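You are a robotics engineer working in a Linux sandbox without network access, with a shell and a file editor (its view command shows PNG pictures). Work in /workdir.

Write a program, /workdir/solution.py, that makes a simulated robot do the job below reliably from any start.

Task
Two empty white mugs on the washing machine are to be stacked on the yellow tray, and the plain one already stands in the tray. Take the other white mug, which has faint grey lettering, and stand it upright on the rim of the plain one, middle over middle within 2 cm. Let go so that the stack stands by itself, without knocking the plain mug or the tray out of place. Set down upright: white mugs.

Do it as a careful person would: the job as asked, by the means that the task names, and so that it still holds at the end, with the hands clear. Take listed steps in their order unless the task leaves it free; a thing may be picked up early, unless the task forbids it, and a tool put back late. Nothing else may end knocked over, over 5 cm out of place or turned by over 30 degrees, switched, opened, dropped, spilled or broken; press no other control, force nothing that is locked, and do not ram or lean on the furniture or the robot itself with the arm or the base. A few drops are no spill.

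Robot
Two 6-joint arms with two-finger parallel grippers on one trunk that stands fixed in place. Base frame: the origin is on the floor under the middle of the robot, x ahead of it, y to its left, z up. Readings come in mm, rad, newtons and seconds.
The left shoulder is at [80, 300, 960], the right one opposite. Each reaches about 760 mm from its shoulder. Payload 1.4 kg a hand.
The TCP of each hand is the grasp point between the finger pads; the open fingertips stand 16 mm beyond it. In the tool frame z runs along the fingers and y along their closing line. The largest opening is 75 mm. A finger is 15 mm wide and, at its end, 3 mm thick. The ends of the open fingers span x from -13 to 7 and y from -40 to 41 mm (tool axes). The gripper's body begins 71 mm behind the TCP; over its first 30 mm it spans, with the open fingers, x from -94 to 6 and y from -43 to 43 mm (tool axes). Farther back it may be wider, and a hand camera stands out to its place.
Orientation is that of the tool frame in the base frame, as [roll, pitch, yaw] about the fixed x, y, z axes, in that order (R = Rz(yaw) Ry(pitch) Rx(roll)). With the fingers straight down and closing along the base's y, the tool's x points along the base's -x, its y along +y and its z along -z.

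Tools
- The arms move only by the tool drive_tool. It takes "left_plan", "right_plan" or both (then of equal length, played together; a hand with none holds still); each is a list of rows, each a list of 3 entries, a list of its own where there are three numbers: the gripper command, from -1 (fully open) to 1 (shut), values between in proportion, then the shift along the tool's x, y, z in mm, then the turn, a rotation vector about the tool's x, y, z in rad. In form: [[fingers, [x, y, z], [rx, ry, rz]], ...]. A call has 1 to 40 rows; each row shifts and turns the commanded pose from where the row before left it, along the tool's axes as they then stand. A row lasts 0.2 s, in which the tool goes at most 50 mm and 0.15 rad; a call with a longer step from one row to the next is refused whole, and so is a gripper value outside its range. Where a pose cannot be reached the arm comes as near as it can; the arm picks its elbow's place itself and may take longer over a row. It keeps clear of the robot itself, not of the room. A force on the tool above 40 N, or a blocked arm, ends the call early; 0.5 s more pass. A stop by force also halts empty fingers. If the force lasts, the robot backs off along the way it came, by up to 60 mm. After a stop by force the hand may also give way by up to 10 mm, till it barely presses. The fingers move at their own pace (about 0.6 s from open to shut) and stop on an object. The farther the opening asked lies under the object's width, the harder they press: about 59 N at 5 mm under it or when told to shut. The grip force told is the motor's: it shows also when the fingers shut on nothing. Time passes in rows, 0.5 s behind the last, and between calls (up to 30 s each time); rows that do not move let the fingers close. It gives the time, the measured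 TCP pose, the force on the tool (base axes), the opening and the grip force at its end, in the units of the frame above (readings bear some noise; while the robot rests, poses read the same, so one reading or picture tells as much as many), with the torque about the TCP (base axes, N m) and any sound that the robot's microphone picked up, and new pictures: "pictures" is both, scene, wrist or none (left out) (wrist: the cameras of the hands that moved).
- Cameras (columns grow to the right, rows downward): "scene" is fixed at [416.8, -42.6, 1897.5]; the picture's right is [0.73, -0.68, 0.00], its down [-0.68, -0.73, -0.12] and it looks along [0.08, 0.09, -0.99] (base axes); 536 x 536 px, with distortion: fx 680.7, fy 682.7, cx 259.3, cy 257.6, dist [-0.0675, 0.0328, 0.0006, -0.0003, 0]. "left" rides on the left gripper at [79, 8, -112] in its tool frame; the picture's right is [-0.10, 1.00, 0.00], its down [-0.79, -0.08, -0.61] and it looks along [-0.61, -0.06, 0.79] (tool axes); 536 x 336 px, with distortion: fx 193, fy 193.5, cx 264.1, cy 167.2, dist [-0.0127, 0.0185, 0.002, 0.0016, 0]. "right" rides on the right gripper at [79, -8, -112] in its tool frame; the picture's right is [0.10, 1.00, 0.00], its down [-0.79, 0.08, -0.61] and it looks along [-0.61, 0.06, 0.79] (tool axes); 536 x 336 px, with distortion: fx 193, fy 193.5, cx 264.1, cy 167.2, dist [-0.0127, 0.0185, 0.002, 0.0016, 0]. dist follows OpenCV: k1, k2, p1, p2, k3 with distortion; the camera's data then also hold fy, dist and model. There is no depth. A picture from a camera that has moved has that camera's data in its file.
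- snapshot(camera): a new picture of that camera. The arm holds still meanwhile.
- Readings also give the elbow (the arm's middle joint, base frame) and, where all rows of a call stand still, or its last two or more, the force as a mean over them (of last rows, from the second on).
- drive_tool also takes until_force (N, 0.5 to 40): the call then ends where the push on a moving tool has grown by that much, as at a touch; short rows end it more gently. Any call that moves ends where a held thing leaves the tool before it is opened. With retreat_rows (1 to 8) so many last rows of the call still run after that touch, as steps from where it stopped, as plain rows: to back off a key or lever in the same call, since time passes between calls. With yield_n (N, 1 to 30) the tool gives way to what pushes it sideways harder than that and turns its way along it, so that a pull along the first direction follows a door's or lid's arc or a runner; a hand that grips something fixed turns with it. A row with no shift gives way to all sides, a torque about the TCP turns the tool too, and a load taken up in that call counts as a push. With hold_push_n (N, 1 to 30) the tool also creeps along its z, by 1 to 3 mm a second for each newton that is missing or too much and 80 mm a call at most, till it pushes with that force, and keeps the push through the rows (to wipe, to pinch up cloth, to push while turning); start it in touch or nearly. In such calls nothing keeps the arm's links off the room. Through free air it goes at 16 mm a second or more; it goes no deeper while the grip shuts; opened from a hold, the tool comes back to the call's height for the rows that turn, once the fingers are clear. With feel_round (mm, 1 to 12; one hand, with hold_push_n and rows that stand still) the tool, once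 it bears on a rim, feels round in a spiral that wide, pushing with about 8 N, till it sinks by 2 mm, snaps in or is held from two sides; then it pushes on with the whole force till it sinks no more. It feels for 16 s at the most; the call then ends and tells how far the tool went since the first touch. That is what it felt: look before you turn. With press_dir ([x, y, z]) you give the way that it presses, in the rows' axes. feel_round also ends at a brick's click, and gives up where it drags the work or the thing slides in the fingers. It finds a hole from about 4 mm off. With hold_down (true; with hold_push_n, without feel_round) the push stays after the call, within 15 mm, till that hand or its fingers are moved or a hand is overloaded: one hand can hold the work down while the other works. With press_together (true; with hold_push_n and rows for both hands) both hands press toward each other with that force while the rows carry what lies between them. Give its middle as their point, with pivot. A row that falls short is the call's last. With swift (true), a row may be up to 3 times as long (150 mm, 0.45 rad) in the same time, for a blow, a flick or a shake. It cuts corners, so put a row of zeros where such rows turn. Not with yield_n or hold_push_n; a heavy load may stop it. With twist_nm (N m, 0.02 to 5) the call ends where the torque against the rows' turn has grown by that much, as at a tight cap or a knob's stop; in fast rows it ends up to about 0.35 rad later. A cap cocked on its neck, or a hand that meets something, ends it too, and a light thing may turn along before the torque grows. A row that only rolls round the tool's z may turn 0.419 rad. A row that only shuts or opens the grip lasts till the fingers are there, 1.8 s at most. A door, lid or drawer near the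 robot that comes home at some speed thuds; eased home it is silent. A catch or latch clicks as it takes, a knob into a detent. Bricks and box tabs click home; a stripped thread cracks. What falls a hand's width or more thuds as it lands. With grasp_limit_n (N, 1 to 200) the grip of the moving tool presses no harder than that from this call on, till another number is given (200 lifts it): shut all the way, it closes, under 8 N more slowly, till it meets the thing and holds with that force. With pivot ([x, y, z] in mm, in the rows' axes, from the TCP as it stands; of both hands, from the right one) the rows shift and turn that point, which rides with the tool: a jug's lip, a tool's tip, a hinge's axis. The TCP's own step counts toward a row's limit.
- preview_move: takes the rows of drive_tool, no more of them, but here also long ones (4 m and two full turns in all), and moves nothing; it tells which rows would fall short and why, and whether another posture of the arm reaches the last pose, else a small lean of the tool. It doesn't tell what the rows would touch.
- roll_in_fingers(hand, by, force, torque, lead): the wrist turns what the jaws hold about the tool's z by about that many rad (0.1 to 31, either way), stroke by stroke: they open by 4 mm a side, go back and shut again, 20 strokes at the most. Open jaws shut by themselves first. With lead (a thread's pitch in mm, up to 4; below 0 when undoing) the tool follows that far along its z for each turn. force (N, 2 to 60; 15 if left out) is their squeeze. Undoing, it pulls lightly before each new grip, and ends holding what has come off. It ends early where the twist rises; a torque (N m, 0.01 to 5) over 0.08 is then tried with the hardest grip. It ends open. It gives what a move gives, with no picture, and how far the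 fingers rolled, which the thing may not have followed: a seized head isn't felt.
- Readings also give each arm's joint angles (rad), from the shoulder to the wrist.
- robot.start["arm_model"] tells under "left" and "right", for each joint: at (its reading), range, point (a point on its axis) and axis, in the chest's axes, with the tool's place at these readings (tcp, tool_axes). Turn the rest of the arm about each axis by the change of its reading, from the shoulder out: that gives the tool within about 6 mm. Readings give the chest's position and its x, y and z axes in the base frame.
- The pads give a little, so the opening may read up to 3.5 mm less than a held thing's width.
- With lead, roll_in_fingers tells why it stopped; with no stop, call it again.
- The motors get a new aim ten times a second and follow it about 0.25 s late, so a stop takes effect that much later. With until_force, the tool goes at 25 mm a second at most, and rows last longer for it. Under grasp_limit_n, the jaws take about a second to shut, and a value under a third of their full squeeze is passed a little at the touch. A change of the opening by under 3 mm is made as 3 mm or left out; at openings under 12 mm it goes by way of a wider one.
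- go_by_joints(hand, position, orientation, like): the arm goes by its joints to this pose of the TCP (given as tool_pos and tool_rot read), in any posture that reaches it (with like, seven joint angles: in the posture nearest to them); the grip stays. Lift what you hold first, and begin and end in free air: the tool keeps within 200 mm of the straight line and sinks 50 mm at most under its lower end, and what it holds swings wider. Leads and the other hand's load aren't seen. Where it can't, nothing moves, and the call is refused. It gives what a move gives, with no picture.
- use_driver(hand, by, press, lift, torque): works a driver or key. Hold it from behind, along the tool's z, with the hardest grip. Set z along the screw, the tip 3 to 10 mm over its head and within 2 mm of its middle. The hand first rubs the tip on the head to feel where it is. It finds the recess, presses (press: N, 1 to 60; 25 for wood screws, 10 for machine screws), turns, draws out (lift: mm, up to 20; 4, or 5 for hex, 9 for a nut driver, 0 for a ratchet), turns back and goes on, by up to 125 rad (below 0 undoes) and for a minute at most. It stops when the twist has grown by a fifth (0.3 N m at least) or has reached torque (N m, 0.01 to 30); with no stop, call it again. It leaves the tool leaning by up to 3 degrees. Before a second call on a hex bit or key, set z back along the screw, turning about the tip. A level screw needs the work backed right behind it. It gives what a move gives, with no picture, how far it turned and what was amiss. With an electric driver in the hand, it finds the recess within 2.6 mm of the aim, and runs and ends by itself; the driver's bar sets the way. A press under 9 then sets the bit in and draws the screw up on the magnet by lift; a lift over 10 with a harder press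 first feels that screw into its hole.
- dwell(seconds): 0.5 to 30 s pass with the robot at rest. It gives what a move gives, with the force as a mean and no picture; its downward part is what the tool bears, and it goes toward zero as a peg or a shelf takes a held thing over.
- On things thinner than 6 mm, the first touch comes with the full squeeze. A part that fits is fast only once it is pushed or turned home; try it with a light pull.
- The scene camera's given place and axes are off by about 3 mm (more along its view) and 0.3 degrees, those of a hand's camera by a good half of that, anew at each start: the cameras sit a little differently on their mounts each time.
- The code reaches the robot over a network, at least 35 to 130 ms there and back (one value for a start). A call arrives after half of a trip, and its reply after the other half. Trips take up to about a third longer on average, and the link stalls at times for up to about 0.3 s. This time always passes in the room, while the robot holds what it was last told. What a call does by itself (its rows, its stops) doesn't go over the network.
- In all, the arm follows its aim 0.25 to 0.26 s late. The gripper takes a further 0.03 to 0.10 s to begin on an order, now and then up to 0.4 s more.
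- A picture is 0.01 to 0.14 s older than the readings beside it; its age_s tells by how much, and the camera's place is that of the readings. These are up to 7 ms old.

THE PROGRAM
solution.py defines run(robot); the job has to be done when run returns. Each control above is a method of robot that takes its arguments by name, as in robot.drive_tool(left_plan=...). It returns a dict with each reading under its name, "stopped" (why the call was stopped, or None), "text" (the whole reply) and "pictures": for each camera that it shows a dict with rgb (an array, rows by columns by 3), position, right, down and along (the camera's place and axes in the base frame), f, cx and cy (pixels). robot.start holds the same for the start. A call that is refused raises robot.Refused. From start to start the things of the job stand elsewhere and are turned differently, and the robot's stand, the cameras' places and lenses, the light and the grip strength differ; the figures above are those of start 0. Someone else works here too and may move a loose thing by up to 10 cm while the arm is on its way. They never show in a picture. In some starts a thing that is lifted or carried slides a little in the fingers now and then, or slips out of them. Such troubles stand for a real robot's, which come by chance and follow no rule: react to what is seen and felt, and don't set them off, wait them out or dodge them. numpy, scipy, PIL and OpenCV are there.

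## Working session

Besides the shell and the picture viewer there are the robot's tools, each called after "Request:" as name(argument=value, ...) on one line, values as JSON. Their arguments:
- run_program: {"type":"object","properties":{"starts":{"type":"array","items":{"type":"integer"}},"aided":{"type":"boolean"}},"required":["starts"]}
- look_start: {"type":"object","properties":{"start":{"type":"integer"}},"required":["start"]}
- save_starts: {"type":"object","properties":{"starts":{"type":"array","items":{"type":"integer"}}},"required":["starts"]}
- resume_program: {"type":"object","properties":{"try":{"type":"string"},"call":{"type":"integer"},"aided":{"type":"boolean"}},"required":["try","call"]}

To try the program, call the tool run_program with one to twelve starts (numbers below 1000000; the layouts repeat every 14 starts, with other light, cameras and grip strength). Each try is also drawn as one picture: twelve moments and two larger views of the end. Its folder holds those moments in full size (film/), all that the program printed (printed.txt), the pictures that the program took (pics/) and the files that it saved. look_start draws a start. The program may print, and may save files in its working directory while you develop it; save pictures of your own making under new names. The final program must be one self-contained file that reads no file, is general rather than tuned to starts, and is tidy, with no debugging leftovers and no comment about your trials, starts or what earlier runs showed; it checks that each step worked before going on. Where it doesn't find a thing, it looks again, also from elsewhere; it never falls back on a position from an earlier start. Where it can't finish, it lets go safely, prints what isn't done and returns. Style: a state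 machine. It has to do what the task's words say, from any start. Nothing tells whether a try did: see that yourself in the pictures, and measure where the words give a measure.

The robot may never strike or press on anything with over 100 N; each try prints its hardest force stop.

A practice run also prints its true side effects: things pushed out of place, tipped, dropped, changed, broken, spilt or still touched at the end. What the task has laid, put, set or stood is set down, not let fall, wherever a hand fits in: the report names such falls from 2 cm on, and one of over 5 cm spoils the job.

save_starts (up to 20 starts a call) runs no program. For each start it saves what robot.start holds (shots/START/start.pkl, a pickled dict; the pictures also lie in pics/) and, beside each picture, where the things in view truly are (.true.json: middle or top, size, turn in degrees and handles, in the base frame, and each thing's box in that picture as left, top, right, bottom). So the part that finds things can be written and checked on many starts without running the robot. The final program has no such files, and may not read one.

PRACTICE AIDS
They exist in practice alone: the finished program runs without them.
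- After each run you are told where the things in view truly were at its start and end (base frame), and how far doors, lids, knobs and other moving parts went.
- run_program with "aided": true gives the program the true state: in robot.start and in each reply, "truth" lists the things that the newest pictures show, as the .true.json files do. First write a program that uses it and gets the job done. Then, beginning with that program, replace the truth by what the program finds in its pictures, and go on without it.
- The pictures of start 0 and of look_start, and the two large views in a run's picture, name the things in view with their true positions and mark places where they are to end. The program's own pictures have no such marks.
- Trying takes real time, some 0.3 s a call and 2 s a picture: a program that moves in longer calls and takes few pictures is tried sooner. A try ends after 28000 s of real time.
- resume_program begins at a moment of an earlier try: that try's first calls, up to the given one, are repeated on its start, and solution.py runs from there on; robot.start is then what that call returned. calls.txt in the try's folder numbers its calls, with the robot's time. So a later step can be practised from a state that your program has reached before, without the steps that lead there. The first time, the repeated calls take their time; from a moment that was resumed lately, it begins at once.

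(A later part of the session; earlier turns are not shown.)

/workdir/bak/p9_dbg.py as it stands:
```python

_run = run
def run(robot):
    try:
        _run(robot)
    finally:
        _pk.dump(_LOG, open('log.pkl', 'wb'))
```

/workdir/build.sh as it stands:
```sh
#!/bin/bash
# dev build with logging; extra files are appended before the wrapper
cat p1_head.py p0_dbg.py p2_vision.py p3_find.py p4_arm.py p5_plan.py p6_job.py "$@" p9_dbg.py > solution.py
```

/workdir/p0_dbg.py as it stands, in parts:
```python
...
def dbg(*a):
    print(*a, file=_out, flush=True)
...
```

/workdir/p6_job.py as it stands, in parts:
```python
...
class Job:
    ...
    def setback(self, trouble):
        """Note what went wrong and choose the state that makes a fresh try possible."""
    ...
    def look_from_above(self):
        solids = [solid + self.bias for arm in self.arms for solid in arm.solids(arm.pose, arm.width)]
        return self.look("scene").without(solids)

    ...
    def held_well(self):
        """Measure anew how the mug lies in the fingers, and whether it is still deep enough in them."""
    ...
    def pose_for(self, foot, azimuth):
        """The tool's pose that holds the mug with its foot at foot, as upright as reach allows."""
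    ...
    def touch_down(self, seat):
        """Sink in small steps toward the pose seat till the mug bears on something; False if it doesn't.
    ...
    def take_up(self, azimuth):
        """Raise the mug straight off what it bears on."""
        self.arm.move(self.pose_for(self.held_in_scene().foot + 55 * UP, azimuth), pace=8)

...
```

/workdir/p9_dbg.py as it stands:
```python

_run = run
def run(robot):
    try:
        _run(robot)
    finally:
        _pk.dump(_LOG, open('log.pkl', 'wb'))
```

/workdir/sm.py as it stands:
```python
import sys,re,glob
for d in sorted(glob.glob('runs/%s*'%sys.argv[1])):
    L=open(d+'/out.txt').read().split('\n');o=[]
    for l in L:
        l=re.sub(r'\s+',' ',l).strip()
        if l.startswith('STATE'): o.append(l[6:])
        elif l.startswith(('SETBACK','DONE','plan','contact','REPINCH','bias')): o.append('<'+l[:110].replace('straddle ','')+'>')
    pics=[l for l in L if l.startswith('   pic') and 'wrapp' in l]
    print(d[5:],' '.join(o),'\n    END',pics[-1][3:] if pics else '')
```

```bash
cd /workdir && python3 sm.py 025; cat runs/025_start67/printed.txt; cat runs/025_start57/printed.txt
```

```text
025_start57 clear_view survey plan <plan handle 0 [ 479.8 -144.7 850. ] right -1 [56. 4.9 15.1]> approach <SETBACK the hand's camera did not find the mug where it had been seen> withdraw survey plan <plan handle 0 [504.1 82.7 951. ] left 1 [ 42. -32.3 -51.4]> approach straddle <bias [-0.8 -3.5 -2.6] [-0.9 -2.4]> pinch lift <SETBACK the arm halted (stopped in row 8 (left hand): the held thing left the tool; the commanded pose is now > withdraw survey plan <plan handle 9 [504.1 82.7 951. ] left 1 [ 46. -26.9 -41.4]> approach straddle <bias [ 0.7 -5. -1.4] [-0.4 -2.6]> pinch lift carry align lower <contact gap -3.3> release withdraw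 survey inspect <DONE 1.8626803423062974> 
    END pic 22 scene  wrapp [499 81 951] yaw -1 tilt 0 plain [500 80 854] yaw 0 tilt 0
025_start58 clear_view survey plan <plan handle 3 [505.4 -74.4 850. ] right -1 [56. 6.2 22.2]> approach straddle <bias [10.7 -8.4 6.9] [ 4.2 -1.4]> pinch lift carry align lower release withdraw survey plan <plan handle 15 [508.2 128.1 951. ] left -1 [ 50. -44. -15.8]> approach straddle <bias [ 9.3 -6.7 1.7] [ 1.2 -0.7]> pinch lift carry align lower <contact gap -1.0> release withdraw survey inspect <DONE 1.1660938717226204> 
    END pic 25 scene  wrapp [499 131 951] yaw 41 tilt 0 plain [500 130 854] yaw 0 tilt 0
025_start67 clear_view survey plan <plan handle 0 [601.2 177.6 951. ] left 1 [ 36. -34.4 -8.6]> approach straddle <bias [ 5.7 -5.1 -0.5] [1.6 0.2]> pinch <REPINCH 8.1 35.25> straddle <bias [11.9 0.5 -1.2] [1.1 0.6]> pinch lift <SETBACK the arm halted (stopped in row 8 (left hand): the held thing left the tool; the commanded pose is now > withdraw survey plan <plan handle -15 [601.3 177.6 951. ] left 1 [ 36. -34.7 -8.6]> approach straddle <bias [ 5.9 -5.9 -0.5] [1.5 0.3]> pinch lift carry align lower <contact gap 1.0> release withdraw survey inspect <DONE 3.4465342559434577> 
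    END pic 23 scene  wrapp [603 179 951] yaw 4 tilt 0 plain [600 180 854] yaw 0 tilt 0
025_start72 clear_view survey plan <plan handle 3 [489.8 -65. 850. ] right -1 [56. 7.5 24. ]> approach straddle <bias [-0.4 2.1 5.6] [ 4.4 -1.2]> pinch lift carry align lower release withdraw survey plan <plan handle 24 [494. 135.4 951. ] left 1 [ 56. -6.2 -15.8]> approach straddle <bias [-3.3 0.3 -1.1] [ 1.8 -1.2]> pinch lift carry align lower <contact gap -2.4> release withdraw survey inspect <DONE 1.0108002314687246> 
    END pic 25 scene  wrapp [499 130 951] yaw 14 tilt 0 plain [500 130 854] yaw 0 tilt 0
Setback: the arm halted (stopped in row 8 (left hand): the held thing left the tool; the commanded pose is now the measured one)
Done: the mug stands on the plain one, 3 mm from its middle.
Setback: the hand's camera did not find the mug where it had been seen
Setback: the arm halted (stopped in row 8 (left hand): the held thing left the tool; the commanded pose is now the measured one)
Done: the mug stands on the plain one, 2 mm from its middle.
```

```bash
cd /workdir && cat > x6.py <<'EOF'

_Job = Job
class Job(_Job):
    def __init__(self, robot):
        super().__init__(robot)
        t = [t for t in robot.start['truth'] if t['name'].startswith('wrapped')][0]['centre']
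        self.n_back = 1; self.n_seat = 2
        dbg('TEST', t)
    def lower(self):
        if self.stacking and self.n_seat:
            self.n_seat -= 1
            self.touch_down(self.pose_for(self.goal.foot, self.grip.place))
            self.held_well()
            self.look_from_above()
            dbg('STATE forced_reseat')
            self.take_up(self.grip.place)
            return self.align
        if self.stacking and self.n_back:
            self.n_back -= 1
            self.touch_down(self.pose_for(self.goal.foot, self.grip.place))
            self.held_well()
            return self.setback('forced')
        return super().lower()
EOF
./build.sh x6.py
```

```text
(no output)
```

Request:
run_program(starts=[67,58,11,4,8,13], aided=true)

```text
start 67: the program ran to its end; ended at 157 s after 135 calls; force stops 0; side effects: none; picture: runs/026_start67/film.png
truly, at the start (base frame, mm): wrapped mug blank middle [572.0, -87.0, 898.0], turned 90.0 degrees; plain mug middle [617.0, 180.0, 902.0], turned 90.0 degrees; washing machine soap drawer middle [517.0, 286.0, 770.0], slid to 0.0 (shut 0.0, open 200.0); washing machine start button middle [434.0, -155.0, 760.0], slid to -0.0 (shut 0.0, open 2.0); tumble dryer start button middle [414.0, 485.0, 760.0], slid to -0.0 (shut 0.0, open 2.0); washing machine program dial middle [426.0, 105.0, 776.0], turned to -0.0 degrees (shut 0.0, open 315.0); finished work tray middle [600.0, 180.0, 865.0], turned -180.0 degrees; washing machine power button middle [434.0, -50.0, 760.0], slid to -0.0 (shut 0.0, open 2.0); tumble dryer power button middle [414.0, 590.0, 760.0], slid to -0.0 (shut 0.0, open 2.0); lint roller middle [570.0, 650.0, 876.0], turned 100.0 degrees; fabric softener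 middle [810.0, 220.0, 981.0], turned -100.0 degrees
truly, at the end (base frame, mm): wrapped mug blank middle [617.0, 188.0, 999.0], turned 117.0 degrees; plain mug middle [617.0, 180.0, 902.0], turned 90.0 degrees; washing machine soap drawer middle [517.0, 286.0, 770.0], slid to 0.0 (shut 0.0, open 200.0); washing machine start button middle [434.0, -155.0, 760.0], slid to -0.0 (shut 0.0, open 2.0); washing machine program dial middle [426.0, 105.0, 776.0], turned to -0.0 degrees (shut 0.0, open 315.0); finished work tray middle [600.0, 180.0, 865.0], turned -180.0 degrees; washing machine power button middle [434.0, -50.0, 760.0], slid to -0.0 (shut 0.0, open 2.0)
truly, parts that move: washing machine soap drawer slides from 0 (shut) to 200 (open) mm: 0 at the start, 0 to 0 on the way, 0 at the end; washing machine start button slides from 0 (shut) to 2 (open) mm: -0 at the start, -0 to -0 on the way, -0 at the end; tumble dryer start button slides from 0 (shut) to 2 (open) mm: -0 at the start, -0 to -0 on the way, -0 at the end; washing machine program dial turns from 0 (shut) to 315 (open) degrees: -0 at the start, -0 to -0 on the way, -0 at the end; washing machine power button slides from 0 (shut) to 2 (open) mm: -0 at the start, -0 to -0 on the way, -0 at the end; tumble dryer power button slides from 0 (shut) to 2 (open) mm: -0 at the start, -0 to -0 on the way, -0 at the end
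Setback: forced
Done: the mug stands on the plain one, 1 mm from its middle.

start 58: the program ran to its end; ended at 210 s after 170 calls; force stops 0; side effects: none; picture: runs/026_start58/film.png
truly, at the start (base frame, mm): wrapped mug blank middle [562.0, -200.0, 898.0], turned 90.0 degrees; plain mug middle [517.0, 130.0, 902.0], turned 90.0 degrees; washing machine soap drawer middle [417.0, 236.0, 770.0], slid to 0.0 (shut 0.0, open 200.0); washing machine start button middle [334.0, -205.0, 760.0], slid to -0.0 (shut 0.0, open 2.0); finished work tray middle [500.0, 130.0, 865.0], turned -180.0 degrees; washing machine power button middle [334.0, -100.0, 760.0], slid to -0.0 (shut 0.0, open 2.0); washing machine program dial middle [326.0, 55.0, 776.0], turned to -0.0 degrees (shut 0.0, open 315.0); lint roller middle [470.0, 600.0, 876.0], turned 100.0 degrees; fabric softener middle [710.0, 170.0, 981.0], turned -100.0 degrees; laundry detergent middle [690.0, -70.0, 991.0], turned -90.0 degrees; lid middle [710.0, 170.0, 1098.0], turned -100.0 degrees; lid middle [690.0, -70.0, 1116.0], turned -90.0 degrees
truly, at the end (base frame, mm): wrapped mug blank middle [513.0, 142.0, 999.0], turned 136.0 degrees; plain mug middle [517.0, 130.0, 902.0], turned 90.0 degrees; washing machine soap drawer middle [417.0, 236.0, 770.0], slid to 0.0 (shut 0.0, open 200.0); washing machine start button middle [334.0, -205.0, 760.0], slid to -0.0 (shut 0.0, open 2.0); finished work tray middle [500.0, 130.0, 865.0], turned 180.0 degrees; washing machine power button middle [334.0, -100.0, 760.0], slid to -0.0 (shut 0.0, open 2.0); washing machine program dial middle [326.0, 55.0, 776.0], turned to -0.0 degrees (shut 0.0, open 315.0); fabric softener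 middle [710.0, 170.0, 981.0], turned -100.0 degrees; lid middle [710.0, 170.0, 1098.0], turned -100.0 degrees
truly, parts that move: washing machine soap drawer slides from 0 (shut) to 200 (open) mm: 0 at the start, 0 to 0 on the way, 0 at the end; washing machine start button slides from 0 (shut) to 2 (open) mm: -0 at the start, -0 to -0 on the way, -0 at the end; washing machine power button slides from 0 (shut) to 2 (open) mm: -0 at the start, -0 to -0 on the way, -0 at the end; washing machine program dial turns from 0 (shut) to 315 (open) degrees: -0 at the start, -0 to -0 on the way, -0 at the end
Setback: forced
Done: the mug stands on the plain one, 1 mm from its middle.

start 11: the program ran to its end; ended at 208 s after 175 calls; force stops 0; side effects: none; picture: runs/026_start11/film.png
truly, at the start (base frame, mm): wrapped mug blank middle [572.0, -87.0, 898.0], turned 90.0 degrees; plain mug middle [617.0, 180.0, 902.0], turned 90.0 degrees; washing machine soap drawer middle [517.0, 286.0, 770.0], slid to 0.0 (shut 0.0, open 200.0); washing machine start button middle [434.0, -155.0, 760.0], slid to -0.0 (shut 0.0, open 2.0); tumble dryer start button middle [414.0, 485.0, 760.0], slid to -0.0 (shut 0.0, open 2.0); washing machine program dial middle [426.0, 105.0, 776.0], turned to -0.0 degrees (shut 0.0, open 315.0); finished work tray middle [600.0, 180.0, 865.0], turned -180.0 degrees; washing machine power button middle [434.0, -50.0, 760.0], slid to -0.0 (shut 0.0, open 2.0); tumble dryer power button middle [414.0, 590.0, 760.0], slid to -0.0 (shut 0.0, open 2.0); lint roller middle [570.0, 650.0, 876.0], turned 100.0 degrees; fabric softener middle [810.0, 220.0, 981.0], turned -100.0 degrees
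truly, at the end (base frame, mm): wrapped mug blank middle [616.0, 184.0, 999.0], turned 105.0 degrees; plain mug middle [617.0, 180.0, 902.0], turned 90.0 degrees; washing machine soap drawer middle [517.0, 286.0, 770.0], slid to 0.0 (shut 0.0, open 200.0); washing machine start button middle [434.0, -155.0, 760.0], slid to -0.0 (shut 0.0, open 2.0); washing machine program dial middle [426.0, 105.0, 776.0], turned to -0.0 degrees (shut 0.0, open 315.0); finished work tray middle [600.0, 180.0, 865.0], turned -180.0 degrees; tumble dryer power button middle [414.0, 590.0, 760.0], slid to -0.0 (shut 0.0, open 2.0); washing machine power button middle [434.0, -50.0, 760.0], slid to -0.0 (shut 0.0, open 2.0)
truly, parts that move: washing machine soap drawer slides from 0 (shut) to 200 (open) mm: 0 at the start, 0 to 0 on the way, 0 at the end; washing machine start button slides from 0 (shut) to 2 (open) mm: -0 at the start, -0 to -0 on the way, -0 at the end; tumble dryer start button slides from 0 (shut) to 2 (open) mm: -0 at the start, -0 to -0 on the way, -0 at the end; washing machine program dial turns from 0 (shut) to 315 (open) degrees: -0 at the start, -0 to -0 on the way, -0 at the end; washing machine power button slides from 0 (shut) to 2 (open) mm: -0 at the start, -0 to -0 on the way, -0 at the end; tumble dryer power button slides from 0 (shut) to 2 (open) mm: -0 at the start, -0 to -0 on the way, -0 at the end
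Setback: the arm halted (stopped in row 8 (left hand): the held thing left the tool; the commanded pose is now the measured one)
Setback: the arm halted (stopped in row 8 (left hand): the held thing left the tool; the commanded pose is now the measured one)
Setback: forced
Done: the mug stands on the plain one, 1 mm from its middle.

start 4: the program ran to its end; ended at 152 s after 132 calls; force stops 0; side effects: none; picture: runs/026_start4/film.png
truly, at the start (base frame, mm): wrapped mug blank middle [399.0, -141.0, 898.0], turned 90.0 degrees; plain mug middle [517.0, 130.0, 902.0], turned 90.0 degrees; washing machine soap drawer middle [417.0, 236.0, 770.0], slid to 0.0 (shut 0.0, open 200.0); washing machine start button middle [334.0, -205.0, 760.0], slid to -0.0 (shut 0.0, open 2.0); finished work tray middle [500.0, 130.0, 865.0], turned -180.0 degrees; tumble dryer start button middle [314.0, 435.0, 760.0], slid to -0.0 (shut 0.0, open 2.0); washing machine power button middle [334.0, -100.0, 760.0], slid to -0.0 (shut 0.0, open 2.0); washing machine program dial middle [326.0, 55.0, 776.0], turned to -0.0 degrees (shut 0.0, open 315.0); lint roller middle [470.0, 600.0, 876.0], turned 100.0 degrees; fabric softener middle [710.0, 170.0, 981.0], turned -100.0 degrees; laundry detergent middle [690.0, -70.0, 991.0], turned -90.0 degrees; lid middle [710.0, 170.0, 1098.0], turned -100.0 degrees; lid middle [690.0, -70.0, 1116.0], turned -90.0 degrees
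truly, at the end (base frame, mm): wrapped mug blank middle [516.0, 143.0, 999.0], turned 126.0 degrees; plain mug middle [517.0, 130.0, 902.0], turned 90.0 degrees; washing machine soap drawer middle [417.0, 236.0, 770.0], slid to 0.0 (shut 0.0, open 200.0); washing machine start button middle [334.0, -205.0, 760.0], slid to -0.0 (shut 0.0, open 2.0); finished work tray middle [500.0, 130.0, 865.0], turned 180.0 degrees; washing machine power button middle [334.0, -100.0, 760.0], slid to -0.0 (shut 0.0, open 2.0); washing machine program dial middle [326.0, 55.0, 776.0], turned to -0.0 degrees (shut 0.0, open 315.0); lint roller middle [470.0, 600.0, 876.0], turned 100.0 degrees; fabric softener middle [710.0, 170.0, 981.0], turned -100.0 degrees; lid middle [710.0, 170.0, 1098.0], turned -100.0 degrees
truly, parts that move: washing machine soap drawer slides from 0 (shut) to 200 (open) mm: 0 at the start, 0 to 0 on the way, 0 at the end; washing machine start button slides from 0 (shut) to 2 (open) mm: -0 at the start, -0 to -0 on the way, -0 at the end; tumble dryer start button slides from 0 (shut) to 2 (open) mm: -0 at the start, -0 to -0 on the way, -0 at the end; washing machine power button slides from 0 (shut) to 2 (open) mm: -0 at the start, -0 to -0 on the way, -0 at the end; washing machine program dial turns from 0 (shut) to 315 (open) degrees: -0 at the start, -0 to -0 on the way, -0 at the end; tumble dryer power button slides from 0 (shut) to 2 (open) mm: -0 at the start, -0 to -0 on the way, -0 at the end
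Setback: forced
Done: the mug stands on the plain one, 3 mm from its middle.

start 8: the program ran to its end; ended at 169 s after 136 calls; force stops 0; side effects: none; picture: runs/026_start8/film.png
truly, at the start (base frame, mm): wrapped mug blank middle [546.0, -137.0, 898.0], turned 90.0 degrees; plain mug middle [567.0, 80.0, 902.0], turned 90.0 degrees; washing machine start button middle [384.0, -255.0, 760.0], slid to -0.0 (shut 0.0, open 2.0); tumble dryer start button middle [364.0, 385.0, 760.0], slid to -0.0 (shut 0.0, open 2.0); washing machine soap drawer middle [467.0, 186.0, 770.0], slid to 0.0 (shut 0.0, open 200.0); washing machine power button middle [384.0, -150.0, 760.0], slid to -0.0 (shut 0.0, open 2.0); tumble dryer power button middle [364.0, 490.0, 760.0], slid to -0.0 (shut 0.0, open 2.0); finished work tray middle [550.0, 80.0, 865.0], turned -180.0 degrees; lint roller middle [520.0, 550.0, 876.0], turned 100.0 degrees; washing machine program dial middle [376.0, 5.0, 776.0], turned to -0.0 degrees (shut 0.0, open 315.0); laundry detergent middle [740.0, -120.0, 991.0], turned -90.0 degrees; fabric softener middle [760.0, 120.0, 981.0], turned -100.0 degrees
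truly, at the end (base frame, mm): wrapped mug blank middle [570.0, 83.0, 999.0], turned 99.0 degrees; plain mug middle [567.0, 81.0, 902.0], turned 90.0 degrees; washing machine start button middle [384.0, -255.0, 760.0], slid to -0.0 (shut 0.0, open 2.0); washing machine power button middle [384.0, -150.0, 760.0], slid to -0.0 (shut 0.0, open 2.0); washing machine soap drawer middle [467.0, 186.0, 770.0], slid to 0.0 (shut 0.0, open 200.0); lint roller middle [520.0, 550.0, 876.0], turned 100.0 degrees; finished work tray middle [550.0, 81.0, 865.0], turned 180.0 degrees; washing machine program dial middle [376.0, 5.0, 776.0], turned to -0.0 degrees (shut 0.0, open 315.0)
truly, parts that move: washing machine start button slides from 0 (shut) to 2 (open) mm: -0 at the start, -0 to -0 on the way, -0 at the end; tumble dryer start button slides from 0 (shut) to 2 (open) mm: -0 at the start, -0 to -0 on the way, -0 at the end; washing machine soap drawer slides from 0 (shut) to 200 (open) mm: 0 at the start, 0 to 0 on the way, 0 at the end; washing machine power button slides from 0 (shut) to 2 (open) mm: -0 at the start, -0 to -0 on the way, -0 at the end; tumble dryer power button slides from 0 (shut) to 2 (open) mm: -0 at the start, -0 to -0 on the way, -0 at the end; washing machine program dial turns from 0 (shut) to 315 (open) degrees: -0 at the start, -0 to -0 on the way, -0 at the end
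Setback: the hand's camera did not find the mug where it had been seen
Setback: forced
Done: the mug stands on the plain one, 3 mm from its middle.

start 13: the program ran to its end; ended at 223 s after 182 calls; force stops 0; side effects: none; picture: runs/026_start13/film.png
truly, at the start (base frame, mm): wrapped mug blank middle [419.0, -178.0, 898.0], turned 90.0 degrees; plain mug middle [517.0, 80.0, 902.0], turned 90.0 degrees; washing machine start button middle [334.0, -255.0, 760.0], slid to -0.0 (shut 0.0, open 2.0); washing machine soap drawer middle [417.0, 186.0, 770.0], slid to 0.0 (shut 0.0, open 200.0); washing machine power button middle [334.0, -150.0, 760.0], slid to -0.0 (shut 0.0, open 2.0); finished work tray middle [500.0, 80.0, 865.0], turned -180.0 degrees; lint roller middle [470.0, 550.0, 876.0], turned 100.0 degrees; washing machine program dial middle [326.0, 5.0, 776.0], turned to -0.0 degrees (shut 0.0, open 315.0); laundry detergent middle [690.0, -120.0, 991.0], turned -90.0 degrees; fabric softener middle [710.0, 120.0, 981.0], turned -100.0 degrees; lid middle [690.0, -120.0, 1116.0], turned -90.0 degrees; lid middle [710.0, 120.0, 1098.0], turned -100.0 degrees
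truly, at the end (base frame, mm): wrapped mug blank middle [516.0, 79.0, 999.0], turned 88.0 degrees; plain mug middle [517.0, 80.0, 902.0], turned 90.0 degrees; washing machine start button middle [334.0, -255.0, 760.0], slid to -0.0 (shut 0.0, open 2.0); washing machine soap drawer middle [417.0, 186.0, 770.0], slid to 0.0 (shut 0.0, open 200.0); washing machine power button middle [334.0, -150.0, 760.0], slid to -0.0 (shut 0.0, open 2.0); finished work tray middle [500.0, 80.0, 865.0], turned 180.0 degrees; washing machine program dial middle [326.0, 5.0, 776.0], turned to -0.0 degrees (shut 0.0, open 315.0); laundry detergent middle [690.0, -120.0, 991.0], turned -90.0 degrees; lid middle [690.0, -120.0, 1116.0], turned -90.0 degrees
truly, parts that move: washing machine start button slides from 0 (shut) to 2 (open) mm: -0 at the start, -0 to -0 on the way, -0 at the end; washing machine soap drawer slides from 0 (shut) to 200 (open) mm: 0 at the start, 0 to 0 on the way, 0 at the end; washing machine power button slides from 0 (shut) to 2 (open) mm: -0 at the start, -0 to -0 on the way, -0 at the end; washing machine program dial turns from 0 (shut) to 315 (open) degrees: -0 at the start, -0 to -0 on the way, -0 at the end; tumble dryer start button slides from 0 (shut) to 2 (open) mm: -0 at the start, -0 to -0 on the way, -0 at the end
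Setback: forced
Setback: the arm halted (out of reach)
Setback: the mug was lost from its place as the fingers came down
Done: the mug stands on the plain one, 1 mm from its middle.
```

```bash
cd /workdir && python3 sm.py 026; grep -n -B12 -A6 "held thing left" runs/026_start11/out.txt | cut -c1-260 | head -80
```

```text
026_start11 clear_view survey plan <plan handle 0 [599. 176. 951.] left 1 [ 36. -34.8 -18.8]> approach straddle <bias [-1. -6.5 -2.8] [0.9 1.2]> pinch lift <SETBACK the arm halted (stopped in row 8 (left hand): the held thing left the tool; the commanded pose is now > withdraw survey plan <plan handle 0 [599.1 176. 951. ] left 1 [ 36. -34.5 -18.8]> approach straddle <bias [-0. -5.6 -3.6] [0.9 1. ]> pinch lift <SETBACK the arm halted (stopped in row 8 (left hand): the held thing left the tool; the commanded pose is now > withdraw survey plan <plan handle 6 [599.1 176. 951. ] left 1 [ 36. -30.9 -18.8]> approach straddle <bias [-1.6 -6.1 -2.6] [0.7 1.4]> pinch lift carry align lower forced_reseat align lower forced_reseat align lower <SETBACK forced> put_back align lower release withdraw survey plan <plan handle 12 [599.1 175.9 951. ] left 1 [ 36. -21. -18.8]> approach straddle <bias [-4.4 -5. -2.9] [0.3 1.8]> pinch <REPINCH 8.0 35.5> straddle <bias [ 1.9 -5. -2.4] [1.3 1. ]> pinch lift carry align lower <contact gap 0.5> release withdraw survey inspect <DONE 0.7564272763633445> 
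    END pic 58 scene  wrapp [600 180 951] yaw 15 tilt 0 plain [600 180 854] yaw 0 tilt 0
026_start13 clear_view survey plan <plan handle 3 [502.1 80.3 951. ] left 1 [ 50. -30.6 -21.7]> approach straddle <bias [ -4.5 -17.9 8. ] [ 3.8 -4.3]> pinch lift carry align lower forced_reseat align lower forced_reseat align lower <SETBACK forced> put_back align lower release withdraw <SETBACK the arm halted (out of reach)> withdraw survey plan <plan handle 15 [502.3 80.2 951. ] left 1 [ 50. -21.7 -21.8]> approach straddle <SETBACK the mug was lost from its place as the fingers came down> withdraw survey plan <plan handle 12 [ 470.3 -132.7 850. ] right -1 [56. 6.5 17. ]> approach straddle <bias [-1.1 3.7 0. ] [-0.4 2.2]> pinch lift carry align lower release withdraw survey plan <plan handle 15 [502.2 80.2 951. ] left 1 [ 46. -22.6 -41.8]> approach straddle <bias [ -2.6 -15. 9.5] [ 4.4 -3. ]> pinch lift carry align lower <contact gap -1.5> release withdraw survey inspect <DONE 1.2998093071660304> 
    END pic 55 scene  wrapp [499 80 951] yaw -2 tilt 0 plain [500 80 854] yaw 0 tilt 0
026_start4 clear_view survey plan <plan handle 3 [500.3 133.2 951. ] left 1 [ 56. -29.4 4.1]> approach straddle <bias [ 0.3 -2.4 1. ] [ 2.1 -1.4]> pinch lift carry align lower forced_reseat align lower forced_reseat align lower <SETBACK forced> put_back align lower release withdraw survey plan <plan handle 9 [500.6 133.1 951. ] left 1 [ 56. -19.7 4.1]> approach straddle <bias [ 0.3 -1.8 0.7] [ 2.5 -1.3]> pinch lift carry align lower <contact gap -0.7> release withdraw survey inspect <DONE 3.02655335320614> 
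    END pic 41 scene  wrapp [502 133 951] yaw 36 tilt 0 plain [500 130 854] yaw 0 tilt 0
026_start58 clear_view survey plan <plan handle 3 [505.4 -74.4 850. ] right -1 [56. 6.2 22.2]> approach straddle <bias [11.1 -8.8 7.2] [ 4.4 -1.5]> pinch lift carry align lower release withdraw survey plan <plan handle 18 [508.2 128.1 951. ] left -1 [ 50. -43.9 -15.8]> approach straddle <bias [ 8. -7.5 1.6] [ 1.1 -0.7]> pinch lift carry align lower forced_reseat align lower forced_reseat align lower <SETBACK forced> put_back align lower release withdraw survey plan <plan handle 18 [508.4 128.1 951. ] left -1 [ 50. -44.1 -15.8]> approach straddle <bias [ 8. -7.8 1.2] [ 1.1 -0.2]> pinch lift carry align lower <contact gap -1.2> release withdraw survey inspect <DONE 1.468408546675636> 
    END pic 54 scene  wrapp [501 130 951] yaw 46 tilt 0 plain [500 130 854] yaw 0 tilt 0
026_start67 clear_view survey plan <plan handle 0 [601.2 177.6 951. ] left 1 [ 36. -34.4 -8.6]> approach straddle <bias [ 5.5 -4.5 -2. ] [1.2 0.6]> pinch lift carry align lower forced_reseat align lower forced_reseat align lower <SETBACK forced> put_back align lower release withdraw survey plan <plan handle 0 [601.3 177.6 951. ] left 1 [ 36. -34.3 -8.6]> approach straddle <bias [ 5.1 -4.7 -1.3] [1.1 0.6]> pinch lift carry align lower <contact gap 1.9> release withdraw survey inspect <DONE 1.4290958105822265> 
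    END pic 47 scene  wrapp [602 180 951] yaw 27 tilt 0 plain [600 180 854] yaw 0 tilt 0
026_start8 clear_view survey plan <plan handle 0 [551.1 83.6 951. ] left 1 [ 39. -29.1 -29.5]> approach <SETBACK the hand's camera did not find the mug where it had been seen> withdraw survey plan <plan handle 3 [551.1 83.6 951. ] left 1 [ 39. -30.4 -29.5]> approach straddle <bias [ 11.5 28.7 -35.1] [-3.6 7.5]> pinch <REPINCH 8.6 34.0> straddle <bias [ 14.6 33.1 -35.4] [-3.9 8. ]> pinch lift carry align lower forced_reseat align lower forced_reseat align lower <SETBACK forced> put_back align lower release withdraw survey plan <plan handle 3 [551.2 84.3 951. ] left 1 [ 39. -28.5 -29.4]> approach straddle <bias [ 13. 25.4 -32. ] [-1.5 4.8]> pinch lift carry align lower <contact gap 1.7> release withdraw survey inspect <DONE 2.9901760828702915> 
    END pic 46 scene  wrapp [553 80 951] yaw 9 tilt 0 plain [550 81 854] yaw 0 tilt 0
23-   straddle miss [-1.4 -1.  11. ]
24-   mv l 15.3 [579.4 -54.1 943.2] lag [-0.4  2.3 -9.4] [-0.1  0.4  0.2] F [ 0.3 -0.9  1.6] w 44.1 slack 47  
25-   pic 4 left  wrapp [555 -87 850] yaw 0 tilt 0 plain [600 180 854] yaw 0 tilt 0
26-   fit hand [555.5 -85.6 852.8] d [-0.3 -0.3 -0.6] lean [0.9 1.2] match 0.57 seen 0.83
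27-   straddle miss [-0.4  0.4  1.4]
28-   bias [-1.  -6.5 -2.8] [0.9 1.2]
29-STATE pinch
30-   mv l 17.4 [580.  -54.4 942.9] lag [-1.1  2.2 -9.1] [-0.2  0.7  0.5] F [ 3.5 -0.4  3.7] w 6.5 slack 47  
31-   pic 5 left  wrapp [557 -88 851] yaw 3 tilt 1 plain [600 180 854] yaw 0 tilt 0
32-   fit hand [557.5 -87.3 853.3] d [ 1.1 -1.3  0.8] lean [1.1 2. ] match 0.59 seen 0.86
33-   held [  0.1 -36.2   6.5] [-0.6  1. ] depth 5.9
34-STATE lift
35:   mv l 20.1 [583.6 -55.7 996.7] lag [-1.8  1.3 13.1] [-0.3 -1.   0.2] F [-0.4 -0.4 -0.7] w 0.0 slack 30 stopped in row 8 (left hand): the held thing left the tool; the commanded pose is now the measured one 
36:SETBACK the arm halted (stopped in row 8 (left hand): the held thing left the tool; the commanded pose is now the measured one)
37-STATE withdraw
38-   mv l 21.6 [ 542.8  -27.  1005.7] lag [-0.1  0.5  6.6] [ 0.3 -1.  -0.2] F [ 6.1 -0.3  1.3] w 0.0 slack 68  
39-   mv l 25.0 [ 311.7  330.7 1013.7] lag [-1.9  0.3 -1.9] [ 0.   0.3 -0.1] F [ 2.6 -0.7  1.8] w 44.5 slack 155  
40-STATE survey
41-   pic 6 scene  wrapp [555 -83 850] yaw 0 tilt 0 plain [600 180 854] yaw 0 tilt 0
42-   survey [600.4 176.1 850. ] [554.8 -88.1 850. ]
--
72-   mv l 50.1 [579.6 -50.9 940.6] lag [-1.7 -0.4  6.9] [-0.1 -0.7  0.2] F [ 5.9  0.1 -0.5] w 44.5 slack 48  
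73-   mv l 51.1 [578.2 -50.1 942.2] lag [ 0.5 -0.4  8.1] [ 0. -1. -0.] F [5.  0.3 0.2] w 44.5 slack 48  
74-   pic 10 left  wrapp [555 -83 850] yaw 0 tilt 0 plain [600 180 854] yaw 0 tilt 0
75-   fit hand [554.8 -82.4 853.6] d [-0.7 -1.  -0.6] lean [0.9 1. ] match 0.56 seen 0.86
76-   straddle miss [-0.8  1.3 -0.4]
77-   bias [-0.  -5.6 -3.6] [0.9 1. ]
78-STATE pinch
79-   mv l 52.9 [578.2 -50.1 942.3] lag [ 0.5 -0.4  8. ] [ 0.  -0.9 -0. ] F [7.2 1.1 0.5] w 6.7 slack 48  
80-   pic 11 left  wrapp [557 -82 851] yaw 1 tilt 0 plain [600 180 854] yaw 0 tilt 0
81-   fit hand [556.3 -82.8 854.1] d [ 1.4 -0.3  0.4] lean [1.  1.6] match 0.60 seen 0.86
82-   held [  0.  -36.3   8. ] [-1.   0.7] depth 7.5
83-STATE lift
84:   mv l 55.3 [ 579.1  -48.7 1007. ] lag [ 3.5 -2.  19.3] [-0.  -2.9 -0.1] F [-0.6  0.2 -2. ] w 0.0 slack 29 stopped in row 8 (left hand): the held thing left the tool; the commanded pose is now the measured one 
85:SETBACK the arm halted (stopped in row 8 (left hand): the held thing left the tool; the commanded pose is now the measured one)
86-STATE withdraw
87-   mv l 56.9 [ 538.7  -20.9 1007.6] lag [-1.   0.4  5.5] [ 0.1 -0.7 -0. ] F [-1.2 -0.8 -1.2] w 0.0 slack 71  
88-   mv l 60.1 [ 311.6  329.2 1010.2] lag [-2.5  1.7  0.5] [-0.1  0.2  0.1] F [ 3.2 -1.1  1.8] w 44.5 slack 156  
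89-STATE survey
90-   pic 12 scene  wrapp [578 -52 850] yaw 6 tilt 0 plain [600 180 854] yaw 0 tilt 0
91-   survey [600.4 176.1 850. ] [577.8 -56.3 850. ]
```

```bash
cd /workdir && grep -n -A60 "SETBACK forced" runs/026_start13/out.txt | cut -c1-280
```

```text
171:SETBACK forced
172-STATE put_back
173-   mv l 81.3 [ 514.9  120.8 1064.5] lag [ 4.  -1.9 19.1] [-0.4 -3.7  0.3] F [ 4.4  0.6 -0.5] w 5.9 slack 7  
174-   mv l 86.3 [ 405.9 -128.7  974.3] lag [13.1  1.  14.4] [-0.7 -4.2  0.5] F [-0.   0.1 -1. ] w 5.6 slack 26  
175-STATE align
176-   pic 25 left  wrapp [382 -180 905] yaw 8 tilt 11 plain [500 80 854] yaw 0 tilt 0
177-   fit hand [ 396.1 -170.4  893.7] d [ 3.9 -4.1  1.2] lean [-4.6  4.3] match 0.50 seen 1.00
178-   held [  1.6 -38.1  17.1] [-8.9  3. ] depth 14.6
179-   pic 26 scene  wrapp [382 -180 905] yaw 8 tilt 11 plain [500 80 854] yaw 0 tilt 0
180-   fit above [ 423.2 -217.3  901.8] d [ 26.2 -40.8   0.1] lean [-7.2  4.1] match 0.22 seen 0.47
181-STATE lower
182-   mv l 89.7 [ 413.8 -131.4  973.7] lag [ 9.9 -0.1 12. ] [-0.4 -3.2  0.5] F [-8.2 -0.1 -5.1] w 5.6 slack 7  
183-   lost -10.6 gap 44.6
184-   mv l 90.6 [ 411.5 -129.3  969. ] lag [ 9.8 -0.6 13.7] [-0.2 -3.6  0.5] F [-3.4  0.9 -3. ] w 5.6 slack 7  
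185-   lost 0.0 gap 39.9
186-   mv l 91.8 [ 414.3 -133.1  961.4] lag [11.  -1.  18.3] [-0.1 -4.   0.6] F [-12.8   1.1  -5.8] w 5.6 slack 5  
187-   lost 0.0 gap 32.3
188-   mv l 92.9 [ 414.7 -134.   960.1] lag [11.3 -1.  16.6] [ 0.1 -4.3  0.5] F [-10.5   0.6  -5. ] w 5.6 slack 7  
189-   lost 1.7 gap 31.0
190-   mv l 93.8 [ 414.5 -133.5  945.8] lag [12.  -1.3 27.9] [-0.  -5.   0.5] F [-5.   0.5 -6.2] w 5.6 slack 9  
191-   lost 0.0 gap 16.7
192-   mv l 94.8 [ 415.4 -135.6  945.2] lag [10.5 -0.8 25.5] [-0.  -4.9  0.4] F [ 4.1 -0.  -1.7] w 5.6 slack 13  
193-   lost 2.4 gap 16.1
194-   mv l 95.8 [ 415.  -134.5  940.9] lag [10.2 -0.8 26.8] [-0.  -4.9  0.2] F [ 6.  -0.2 -1.7] w 5.6 slack 15  
195-   lost 0.0 gap 11.8
196-   mv l 96.9 [ 414.5 -133.3  936.2] lag [11.1 -1.2 28.5] [-0.1 -5.3  0.2] F [15.7 -0.3  0.8] w 5.6 slack 17  
197-   lost 0.0 gap 7.1
198-   mv l 97.9 [ 414.6 -133.9  933.9] lag [11.5 -1.2 27.8] [-0.2 -5.2  0.3] F [15.5 -1.2 -0.3] w 5.6 slack 19  
199-   lost 0.0 gap 4.8
200-   mv l 98.8 [ 414.2 -134.2  931.7] lag [11.9 -0.8 27. ] [-0.3 -5.2  0.4] F [ 8.4 -0.4 -1.4] w 5.6 slack 20  
201-   lost 0.0 gap 2.6
202-   mv l 99.8 [ 414.8 -134.2  930.7] lag [11.9 -0.8 25. ] [-0.4 -5.1  0.3] F [ 2.8  0.  -2.1] w 5.6 slack 20  
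203-   lost 2.0 gap 1.6
204-   mv l 100.8 [ 415.1 -134.6  929.2] lag [11.4 -0.8 23.5] [-0.4 -4.8  0.4] F [ 6.4 -0.5 -1.2] w 5.6 slack 21  
205-   lost 3.5 gap 0.1
206-   mv l 101.7 [ 415.3 -134.4  929. ] lag [10.9 -1.  20.7] [-0.5 -4.6  0.3] F [ 5.5 -1.  -1.2] w 5.6 slack 22  
207-   lost 6.3 gap -0.1
208-   mv l 102.7 [ 415.1 -134.2  928.9] lag [10.8 -1.3 17.8] [-0.5 -4.   0.3] F [ 8.2 -0.5 -0.3] w 5.6 slack 22  
209-   lost 9.2 gap -0.2
210-   mv l 103.7 [ 415.  -134.4  928.8] lag [10.5 -1.3 14.9] [-0.6 -3.5  0.2] F [ 5.7 -0.3 -0.1] w 5.6 slack 22  
211-   lost 12.1 gap -0.3
212-STATE release
213-   mv l 105.5 [ 415.4 -134.6  928.7] lag [10.1 -1.5 15. ] [-0.7 -3.4  0.4] F [-0.1 -0.  -0.1] w 43.6 slack 22  ["left hand out of reach, approached as far as the arm can: row 1 (row 1: the arm can't take that pose from this posture; short by 0.0 mm and 0.07 rad)"]
214-STATE withdraw
215-   mv l 106.8 [ 413.  -134.7  968.1] lag [-44.4 -17.9  32.9] [  3.5 -15.7   3.1] F [ 4.4  0.5 -1.3] w 43.6 slack 83  ["left hand out of reach, approached as far as the arm can: row 4 (row 4: the arm can't take that pose from this posture; short by 13.0 mm and 0.0 rad)"]
216-SETBACK the arm halted (out of reach)
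217-STATE withdraw
218-   mv l 109.4 [ 365.1 -109.3  992.3] lag [4.2 1.  8.7] [-0.2 -0.8 -0.1] F [-1.3  1.1 -3. ] w 43.6 slack 83  
219-   mv l 112.7 [ 310.3  328.5 1010.9] lag [4.1 2.5 2.9] [ 1.   0.9 -0.7] F [-2.8 -1.1 -2.4] w 43.6 slack 151  
220-STATE survey
221-   pic 27 scene  wrapp [394 -186 850] yaw 10 tilt 0 plain [500 80 854] yaw 0 tilt 0
222-   survey [503.4  80.4 850. ] [ 393.3 -187.3  850. ]
223-STATE plan
224-   plan handle 15 [502.3  80.2 951. ] left 1 [ 50.  -21.7 -21.8]
225-STATE approach
226-   mv l 119.6 [ 367.3 -139.7 1030.1] lag [  0.4   3.1 -14.7] [ 0.3  2.1 -0.4] F [ 2.6 -0.8  4.6] w 43.6 slack 16  
227-   pic 28 left  wrapp [394 -186 850] yaw 10 tilt 0 plain [500 80 854] yaw 0 tilt 0
228-   fit hand [ 396.  -158.5  839.9] d [  2.6  28.8 -10.1] lean [ 3.3 -3.8] match 0.57 seen 0.77
229-STATE straddle
230-   mv l 123.3 [ 409.9 -130.9  969.7] lag [ -1.    3.6 -15.2] [-0.1  2.1 -0.7] F [ 2.7 -1.6  1.8] w 43.6 slack 9  
231-   pic 29 left  wrapp [488 -209 850] yaw 10 tilt 0 plain [500 80 854] yaw 0 tilt 0
```

```bash
cd /workdir && sed -n 1,45p runs/026_start8/out.txt | cut -c1-240; echo; sed -n 1,25p runs/025_start57/out.txt | cut -c1-240
```

```text
TEST [546.0, -137.0, 898.0]
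STATE clear_view
   mv l 1.8 [ 311.3  328.8 1007.2] lag [-1.2  1.3 -2.1] [-0.2  0.   0. ] F [ 1.8 -0.8  3.6] w 74.9 slack 158  
   mv r 3.6 [ 311.9 -327.8 1005.6] lag [-1.6 -2.4 -0.5] [0.3 0.2 0. ] F [2.8 1.2 2.3] w 74.9 slack 158  
STATE survey
   pic 0 scene  wrapp [529 -137 850] yaw 0 tilt 0 plain [550 80 854] yaw 0 tilt 0
   survey [551.7  83.9 850. ] [ 530.8 -134.3  850. ]
STATE plan
   plan handle 0 [551.1  83.6 951. ] left 1 [ 39.  -29.1 -29.5]
STATE approach
   mv l 8.9 [ 510.7  -75.7 1008.5] lag [ 0.  -2.8  9.7] [ 0.1 -0.8 -0.3] F [ 8.2 -0.3  2.8] w 43.9 slack 38  
   pic 1 left  wrapp [476 -105 850] yaw 1 tilt 0 plain [550 80 854] yaw 0 tilt 0
   fit hand [ 482.9 -173.1  876.5] d [-47.9 -38.9  26.5] lean [-1.4 11.5] match 0.31 seen 0.84
SETBACK the hand's camera did not find the mug where it had been seen
STATE withdraw
   mv l 12.5 [ 466.8  -52.8 1010.3] lag [-0.7 -1.8  8.5] [ 0.  -1.   0.1] F [5.8 0.  1.7] w 43.9 slack 79  
   mv l 15.7 [ 310.6  329.5 1011.9] lag [-1.2 -1.3  1.7] [-0.2  0.3  0.1] F [ 0.9 -0.  -0.2] w 43.9 slack 154  
STATE survey
   pic 2 scene  wrapp [458 -95 850] yaw 1 tilt 0 plain [550 80 854] yaw 0 tilt 0
   survey [551.7  83.9 850. ] [459.4 -92.4 850. ]
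STATE plan
   plan handle 3 [551.1  83.6 951. ] left 1 [ 39.  -30.4 -29.5]
STATE approach
   mv l 20.5 [ 438.1  -38.8 1025. ] lag [-1.7  0.3 -3. ] [ 0.2  0.2 -0.1] F [1.1 0.4 0.8] w 43.9 slack 102  
   pic 3 left  wrapp [458 -95 850] yaw 1 tilt 0 plain [550 80 854] yaw 0 tilt 0
   fit hand [ 452.7 -128.   889.4] d [ -6.7 -35.6  39.4] lean [-3.7  7.5] match 0.54 seen 0.95
STATE straddle
   mv l 23.9 [ 454.6  -70.  1025.5] lag [ 0.4 -2.4 -6.9] [-0.3  0.4 -0.2] F [0.1 0.8 1.5] w 43.9 slack 107  
   pic 4 left  wrapp [458 -95 850] yaw 1 tilt 0 plain [550 80 854] yaw 0 tilt 0
   fit hand [ 451.7 -129.1  887.8] d [-0.9 -1.  -1.6] lean [-4.3  7.9] match 0.63 seen 0.75
   straddle miss [-11.4  16.2  53.2]
   mv l 26.1 [463.2 -83.4 984.4] lag [-0.4 -2.5 -7.2] [-0.4  0.4 -0.3] F [-1.   0.7  1.1] w 43.9 slack 117  
   pic 5 left  wrapp [458 -95 850] yaw 1 tilt 0 plain [550 80 854] yaw 0 tilt 0
   fit hand [ 446.5 -122.7  884.5] d [-5.2  6.4 -3.3] lean [-3.7  7.9] match 0.59 seen 0.80
   straddle miss [ 1.4 -3.6 15.5]
   mv l 27.9 [460.5 -81.  967.4] lag [-0.3 -0.8 -5.7] [-0.5  0.6  0.1] F [0.5 0.1 2.3] w 43.9 slack 125  
   pic 6 left  wrapp [458 -95 850] yaw 1 tilt 0 plain [550 80 854] yaw 0 tilt 0
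   fit hand [ 447.9 -121.1  885.1] d [1.3 1.6 0.6] lean [-3.6  7.5] match 0.56 seen 0.89
   straddle miss [-2.7 -2.2 -2.3]
   bias [ 11.5  28.7 -35.1] [-3.6  7.5]
STATE pinch
   mv l 30.1 [460.7 -80.9 967.5] lag [-0.3 -1.  -5.8] [-0.6  0.7 -0.1] F [-1.3 -0.2  0.9] w 8.6 slack 125  
   REPINCH 8.6 34.0
   mv l 32.0 [460.5 -81.2 967.5] lag [-0.4 -0.7 -5.8] [-0.6  0.7 -0.1] F [-0.7 -0.1  1.6] w 44.6 slack 125  
STATE straddle

STATE clear_view
   mv l 1.8 [ 311.4  329.4 1006. ] lag [-1.2  0.9 -1. ] [-0.3  0.1 -0. ] F [ 1.3 -0.9  1.7] w 75.2 slack 158  
   mv r 3.4 [ 307.7 -329.7 1000.6] lag [2.4 0.1 4.4] [ 0.4 -1.   0.5] F [ 0.7 -0.3 -2.4] w 75.2 slack 158  
STATE survey
   pic 0 scene  wrapp [467 -225 850] yaw 0 tilt 0 plain [500 80 854] yaw 0 tilt 0
   survey [505.5  82.3 850. ] [ 471.3 -224.2  850. ]
STATE plan
   plan handle 0 [ 479.8 -144.7  850. ] right -1 [56.   4.9 15.1]
STATE approach
   mv r 9.3 [ 431.  -264.7 1014.8] lag [ 1.4 -0.1 -1.4] [-0.1  0.  -0.2] F [0.1 0.3 2.9] w 44.0 slack 143  
   pic 1 right  wrapp [408 -216 850] yaw -2 tilt 0 plain [500 80 854] yaw 0 tilt 0
   fit hand [ 410.  -223.6  844.9] d [-61.3   0.6  -5.1] lean [2.6 1.4] match 0.72 seen 0.71
SETBACK the hand's camera did not find the mug where it had been seen
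STATE withdraw
   mv r 13.1 [ 312.7 -331.3 1004.2] lag [-1.4  0.9 -0.6] [0.3 0.2 0.1] F [5.5 1.  2.8] w 44.0 slack 158  
STATE survey
   pic 2 scene  wrapp [405 -216 850] yaw -2 tilt 0 plain [500 80 854] yaw 0 tilt 0
   survey [505.5  82.3 850. ] [ 408.5 -215.7  850. ]
STATE plan
   plan handle 0 [504.1  82.7 951. ] left 1 [ 42.  -32.3 -51.4]
STATE approach
   mv l 18.5 [ 391.2 -159.3 1014.9] lag [-1.4 -0.6  2.6] [ 0.4 -0.5 -0.1] F [5.5 0.2 2.4] w 44.0 slack 36  
   pic 3 left  wrapp [405 -216 850] yaw -2 tilt 0 plain [500 80 854] yaw 0 tilt 0
   fit hand [ 409.  -215.4  850.1] d [0.6 0.4 0. ] lean [-0.4 -2.1] match 0.65 seen 0.82
STATE straddle
```

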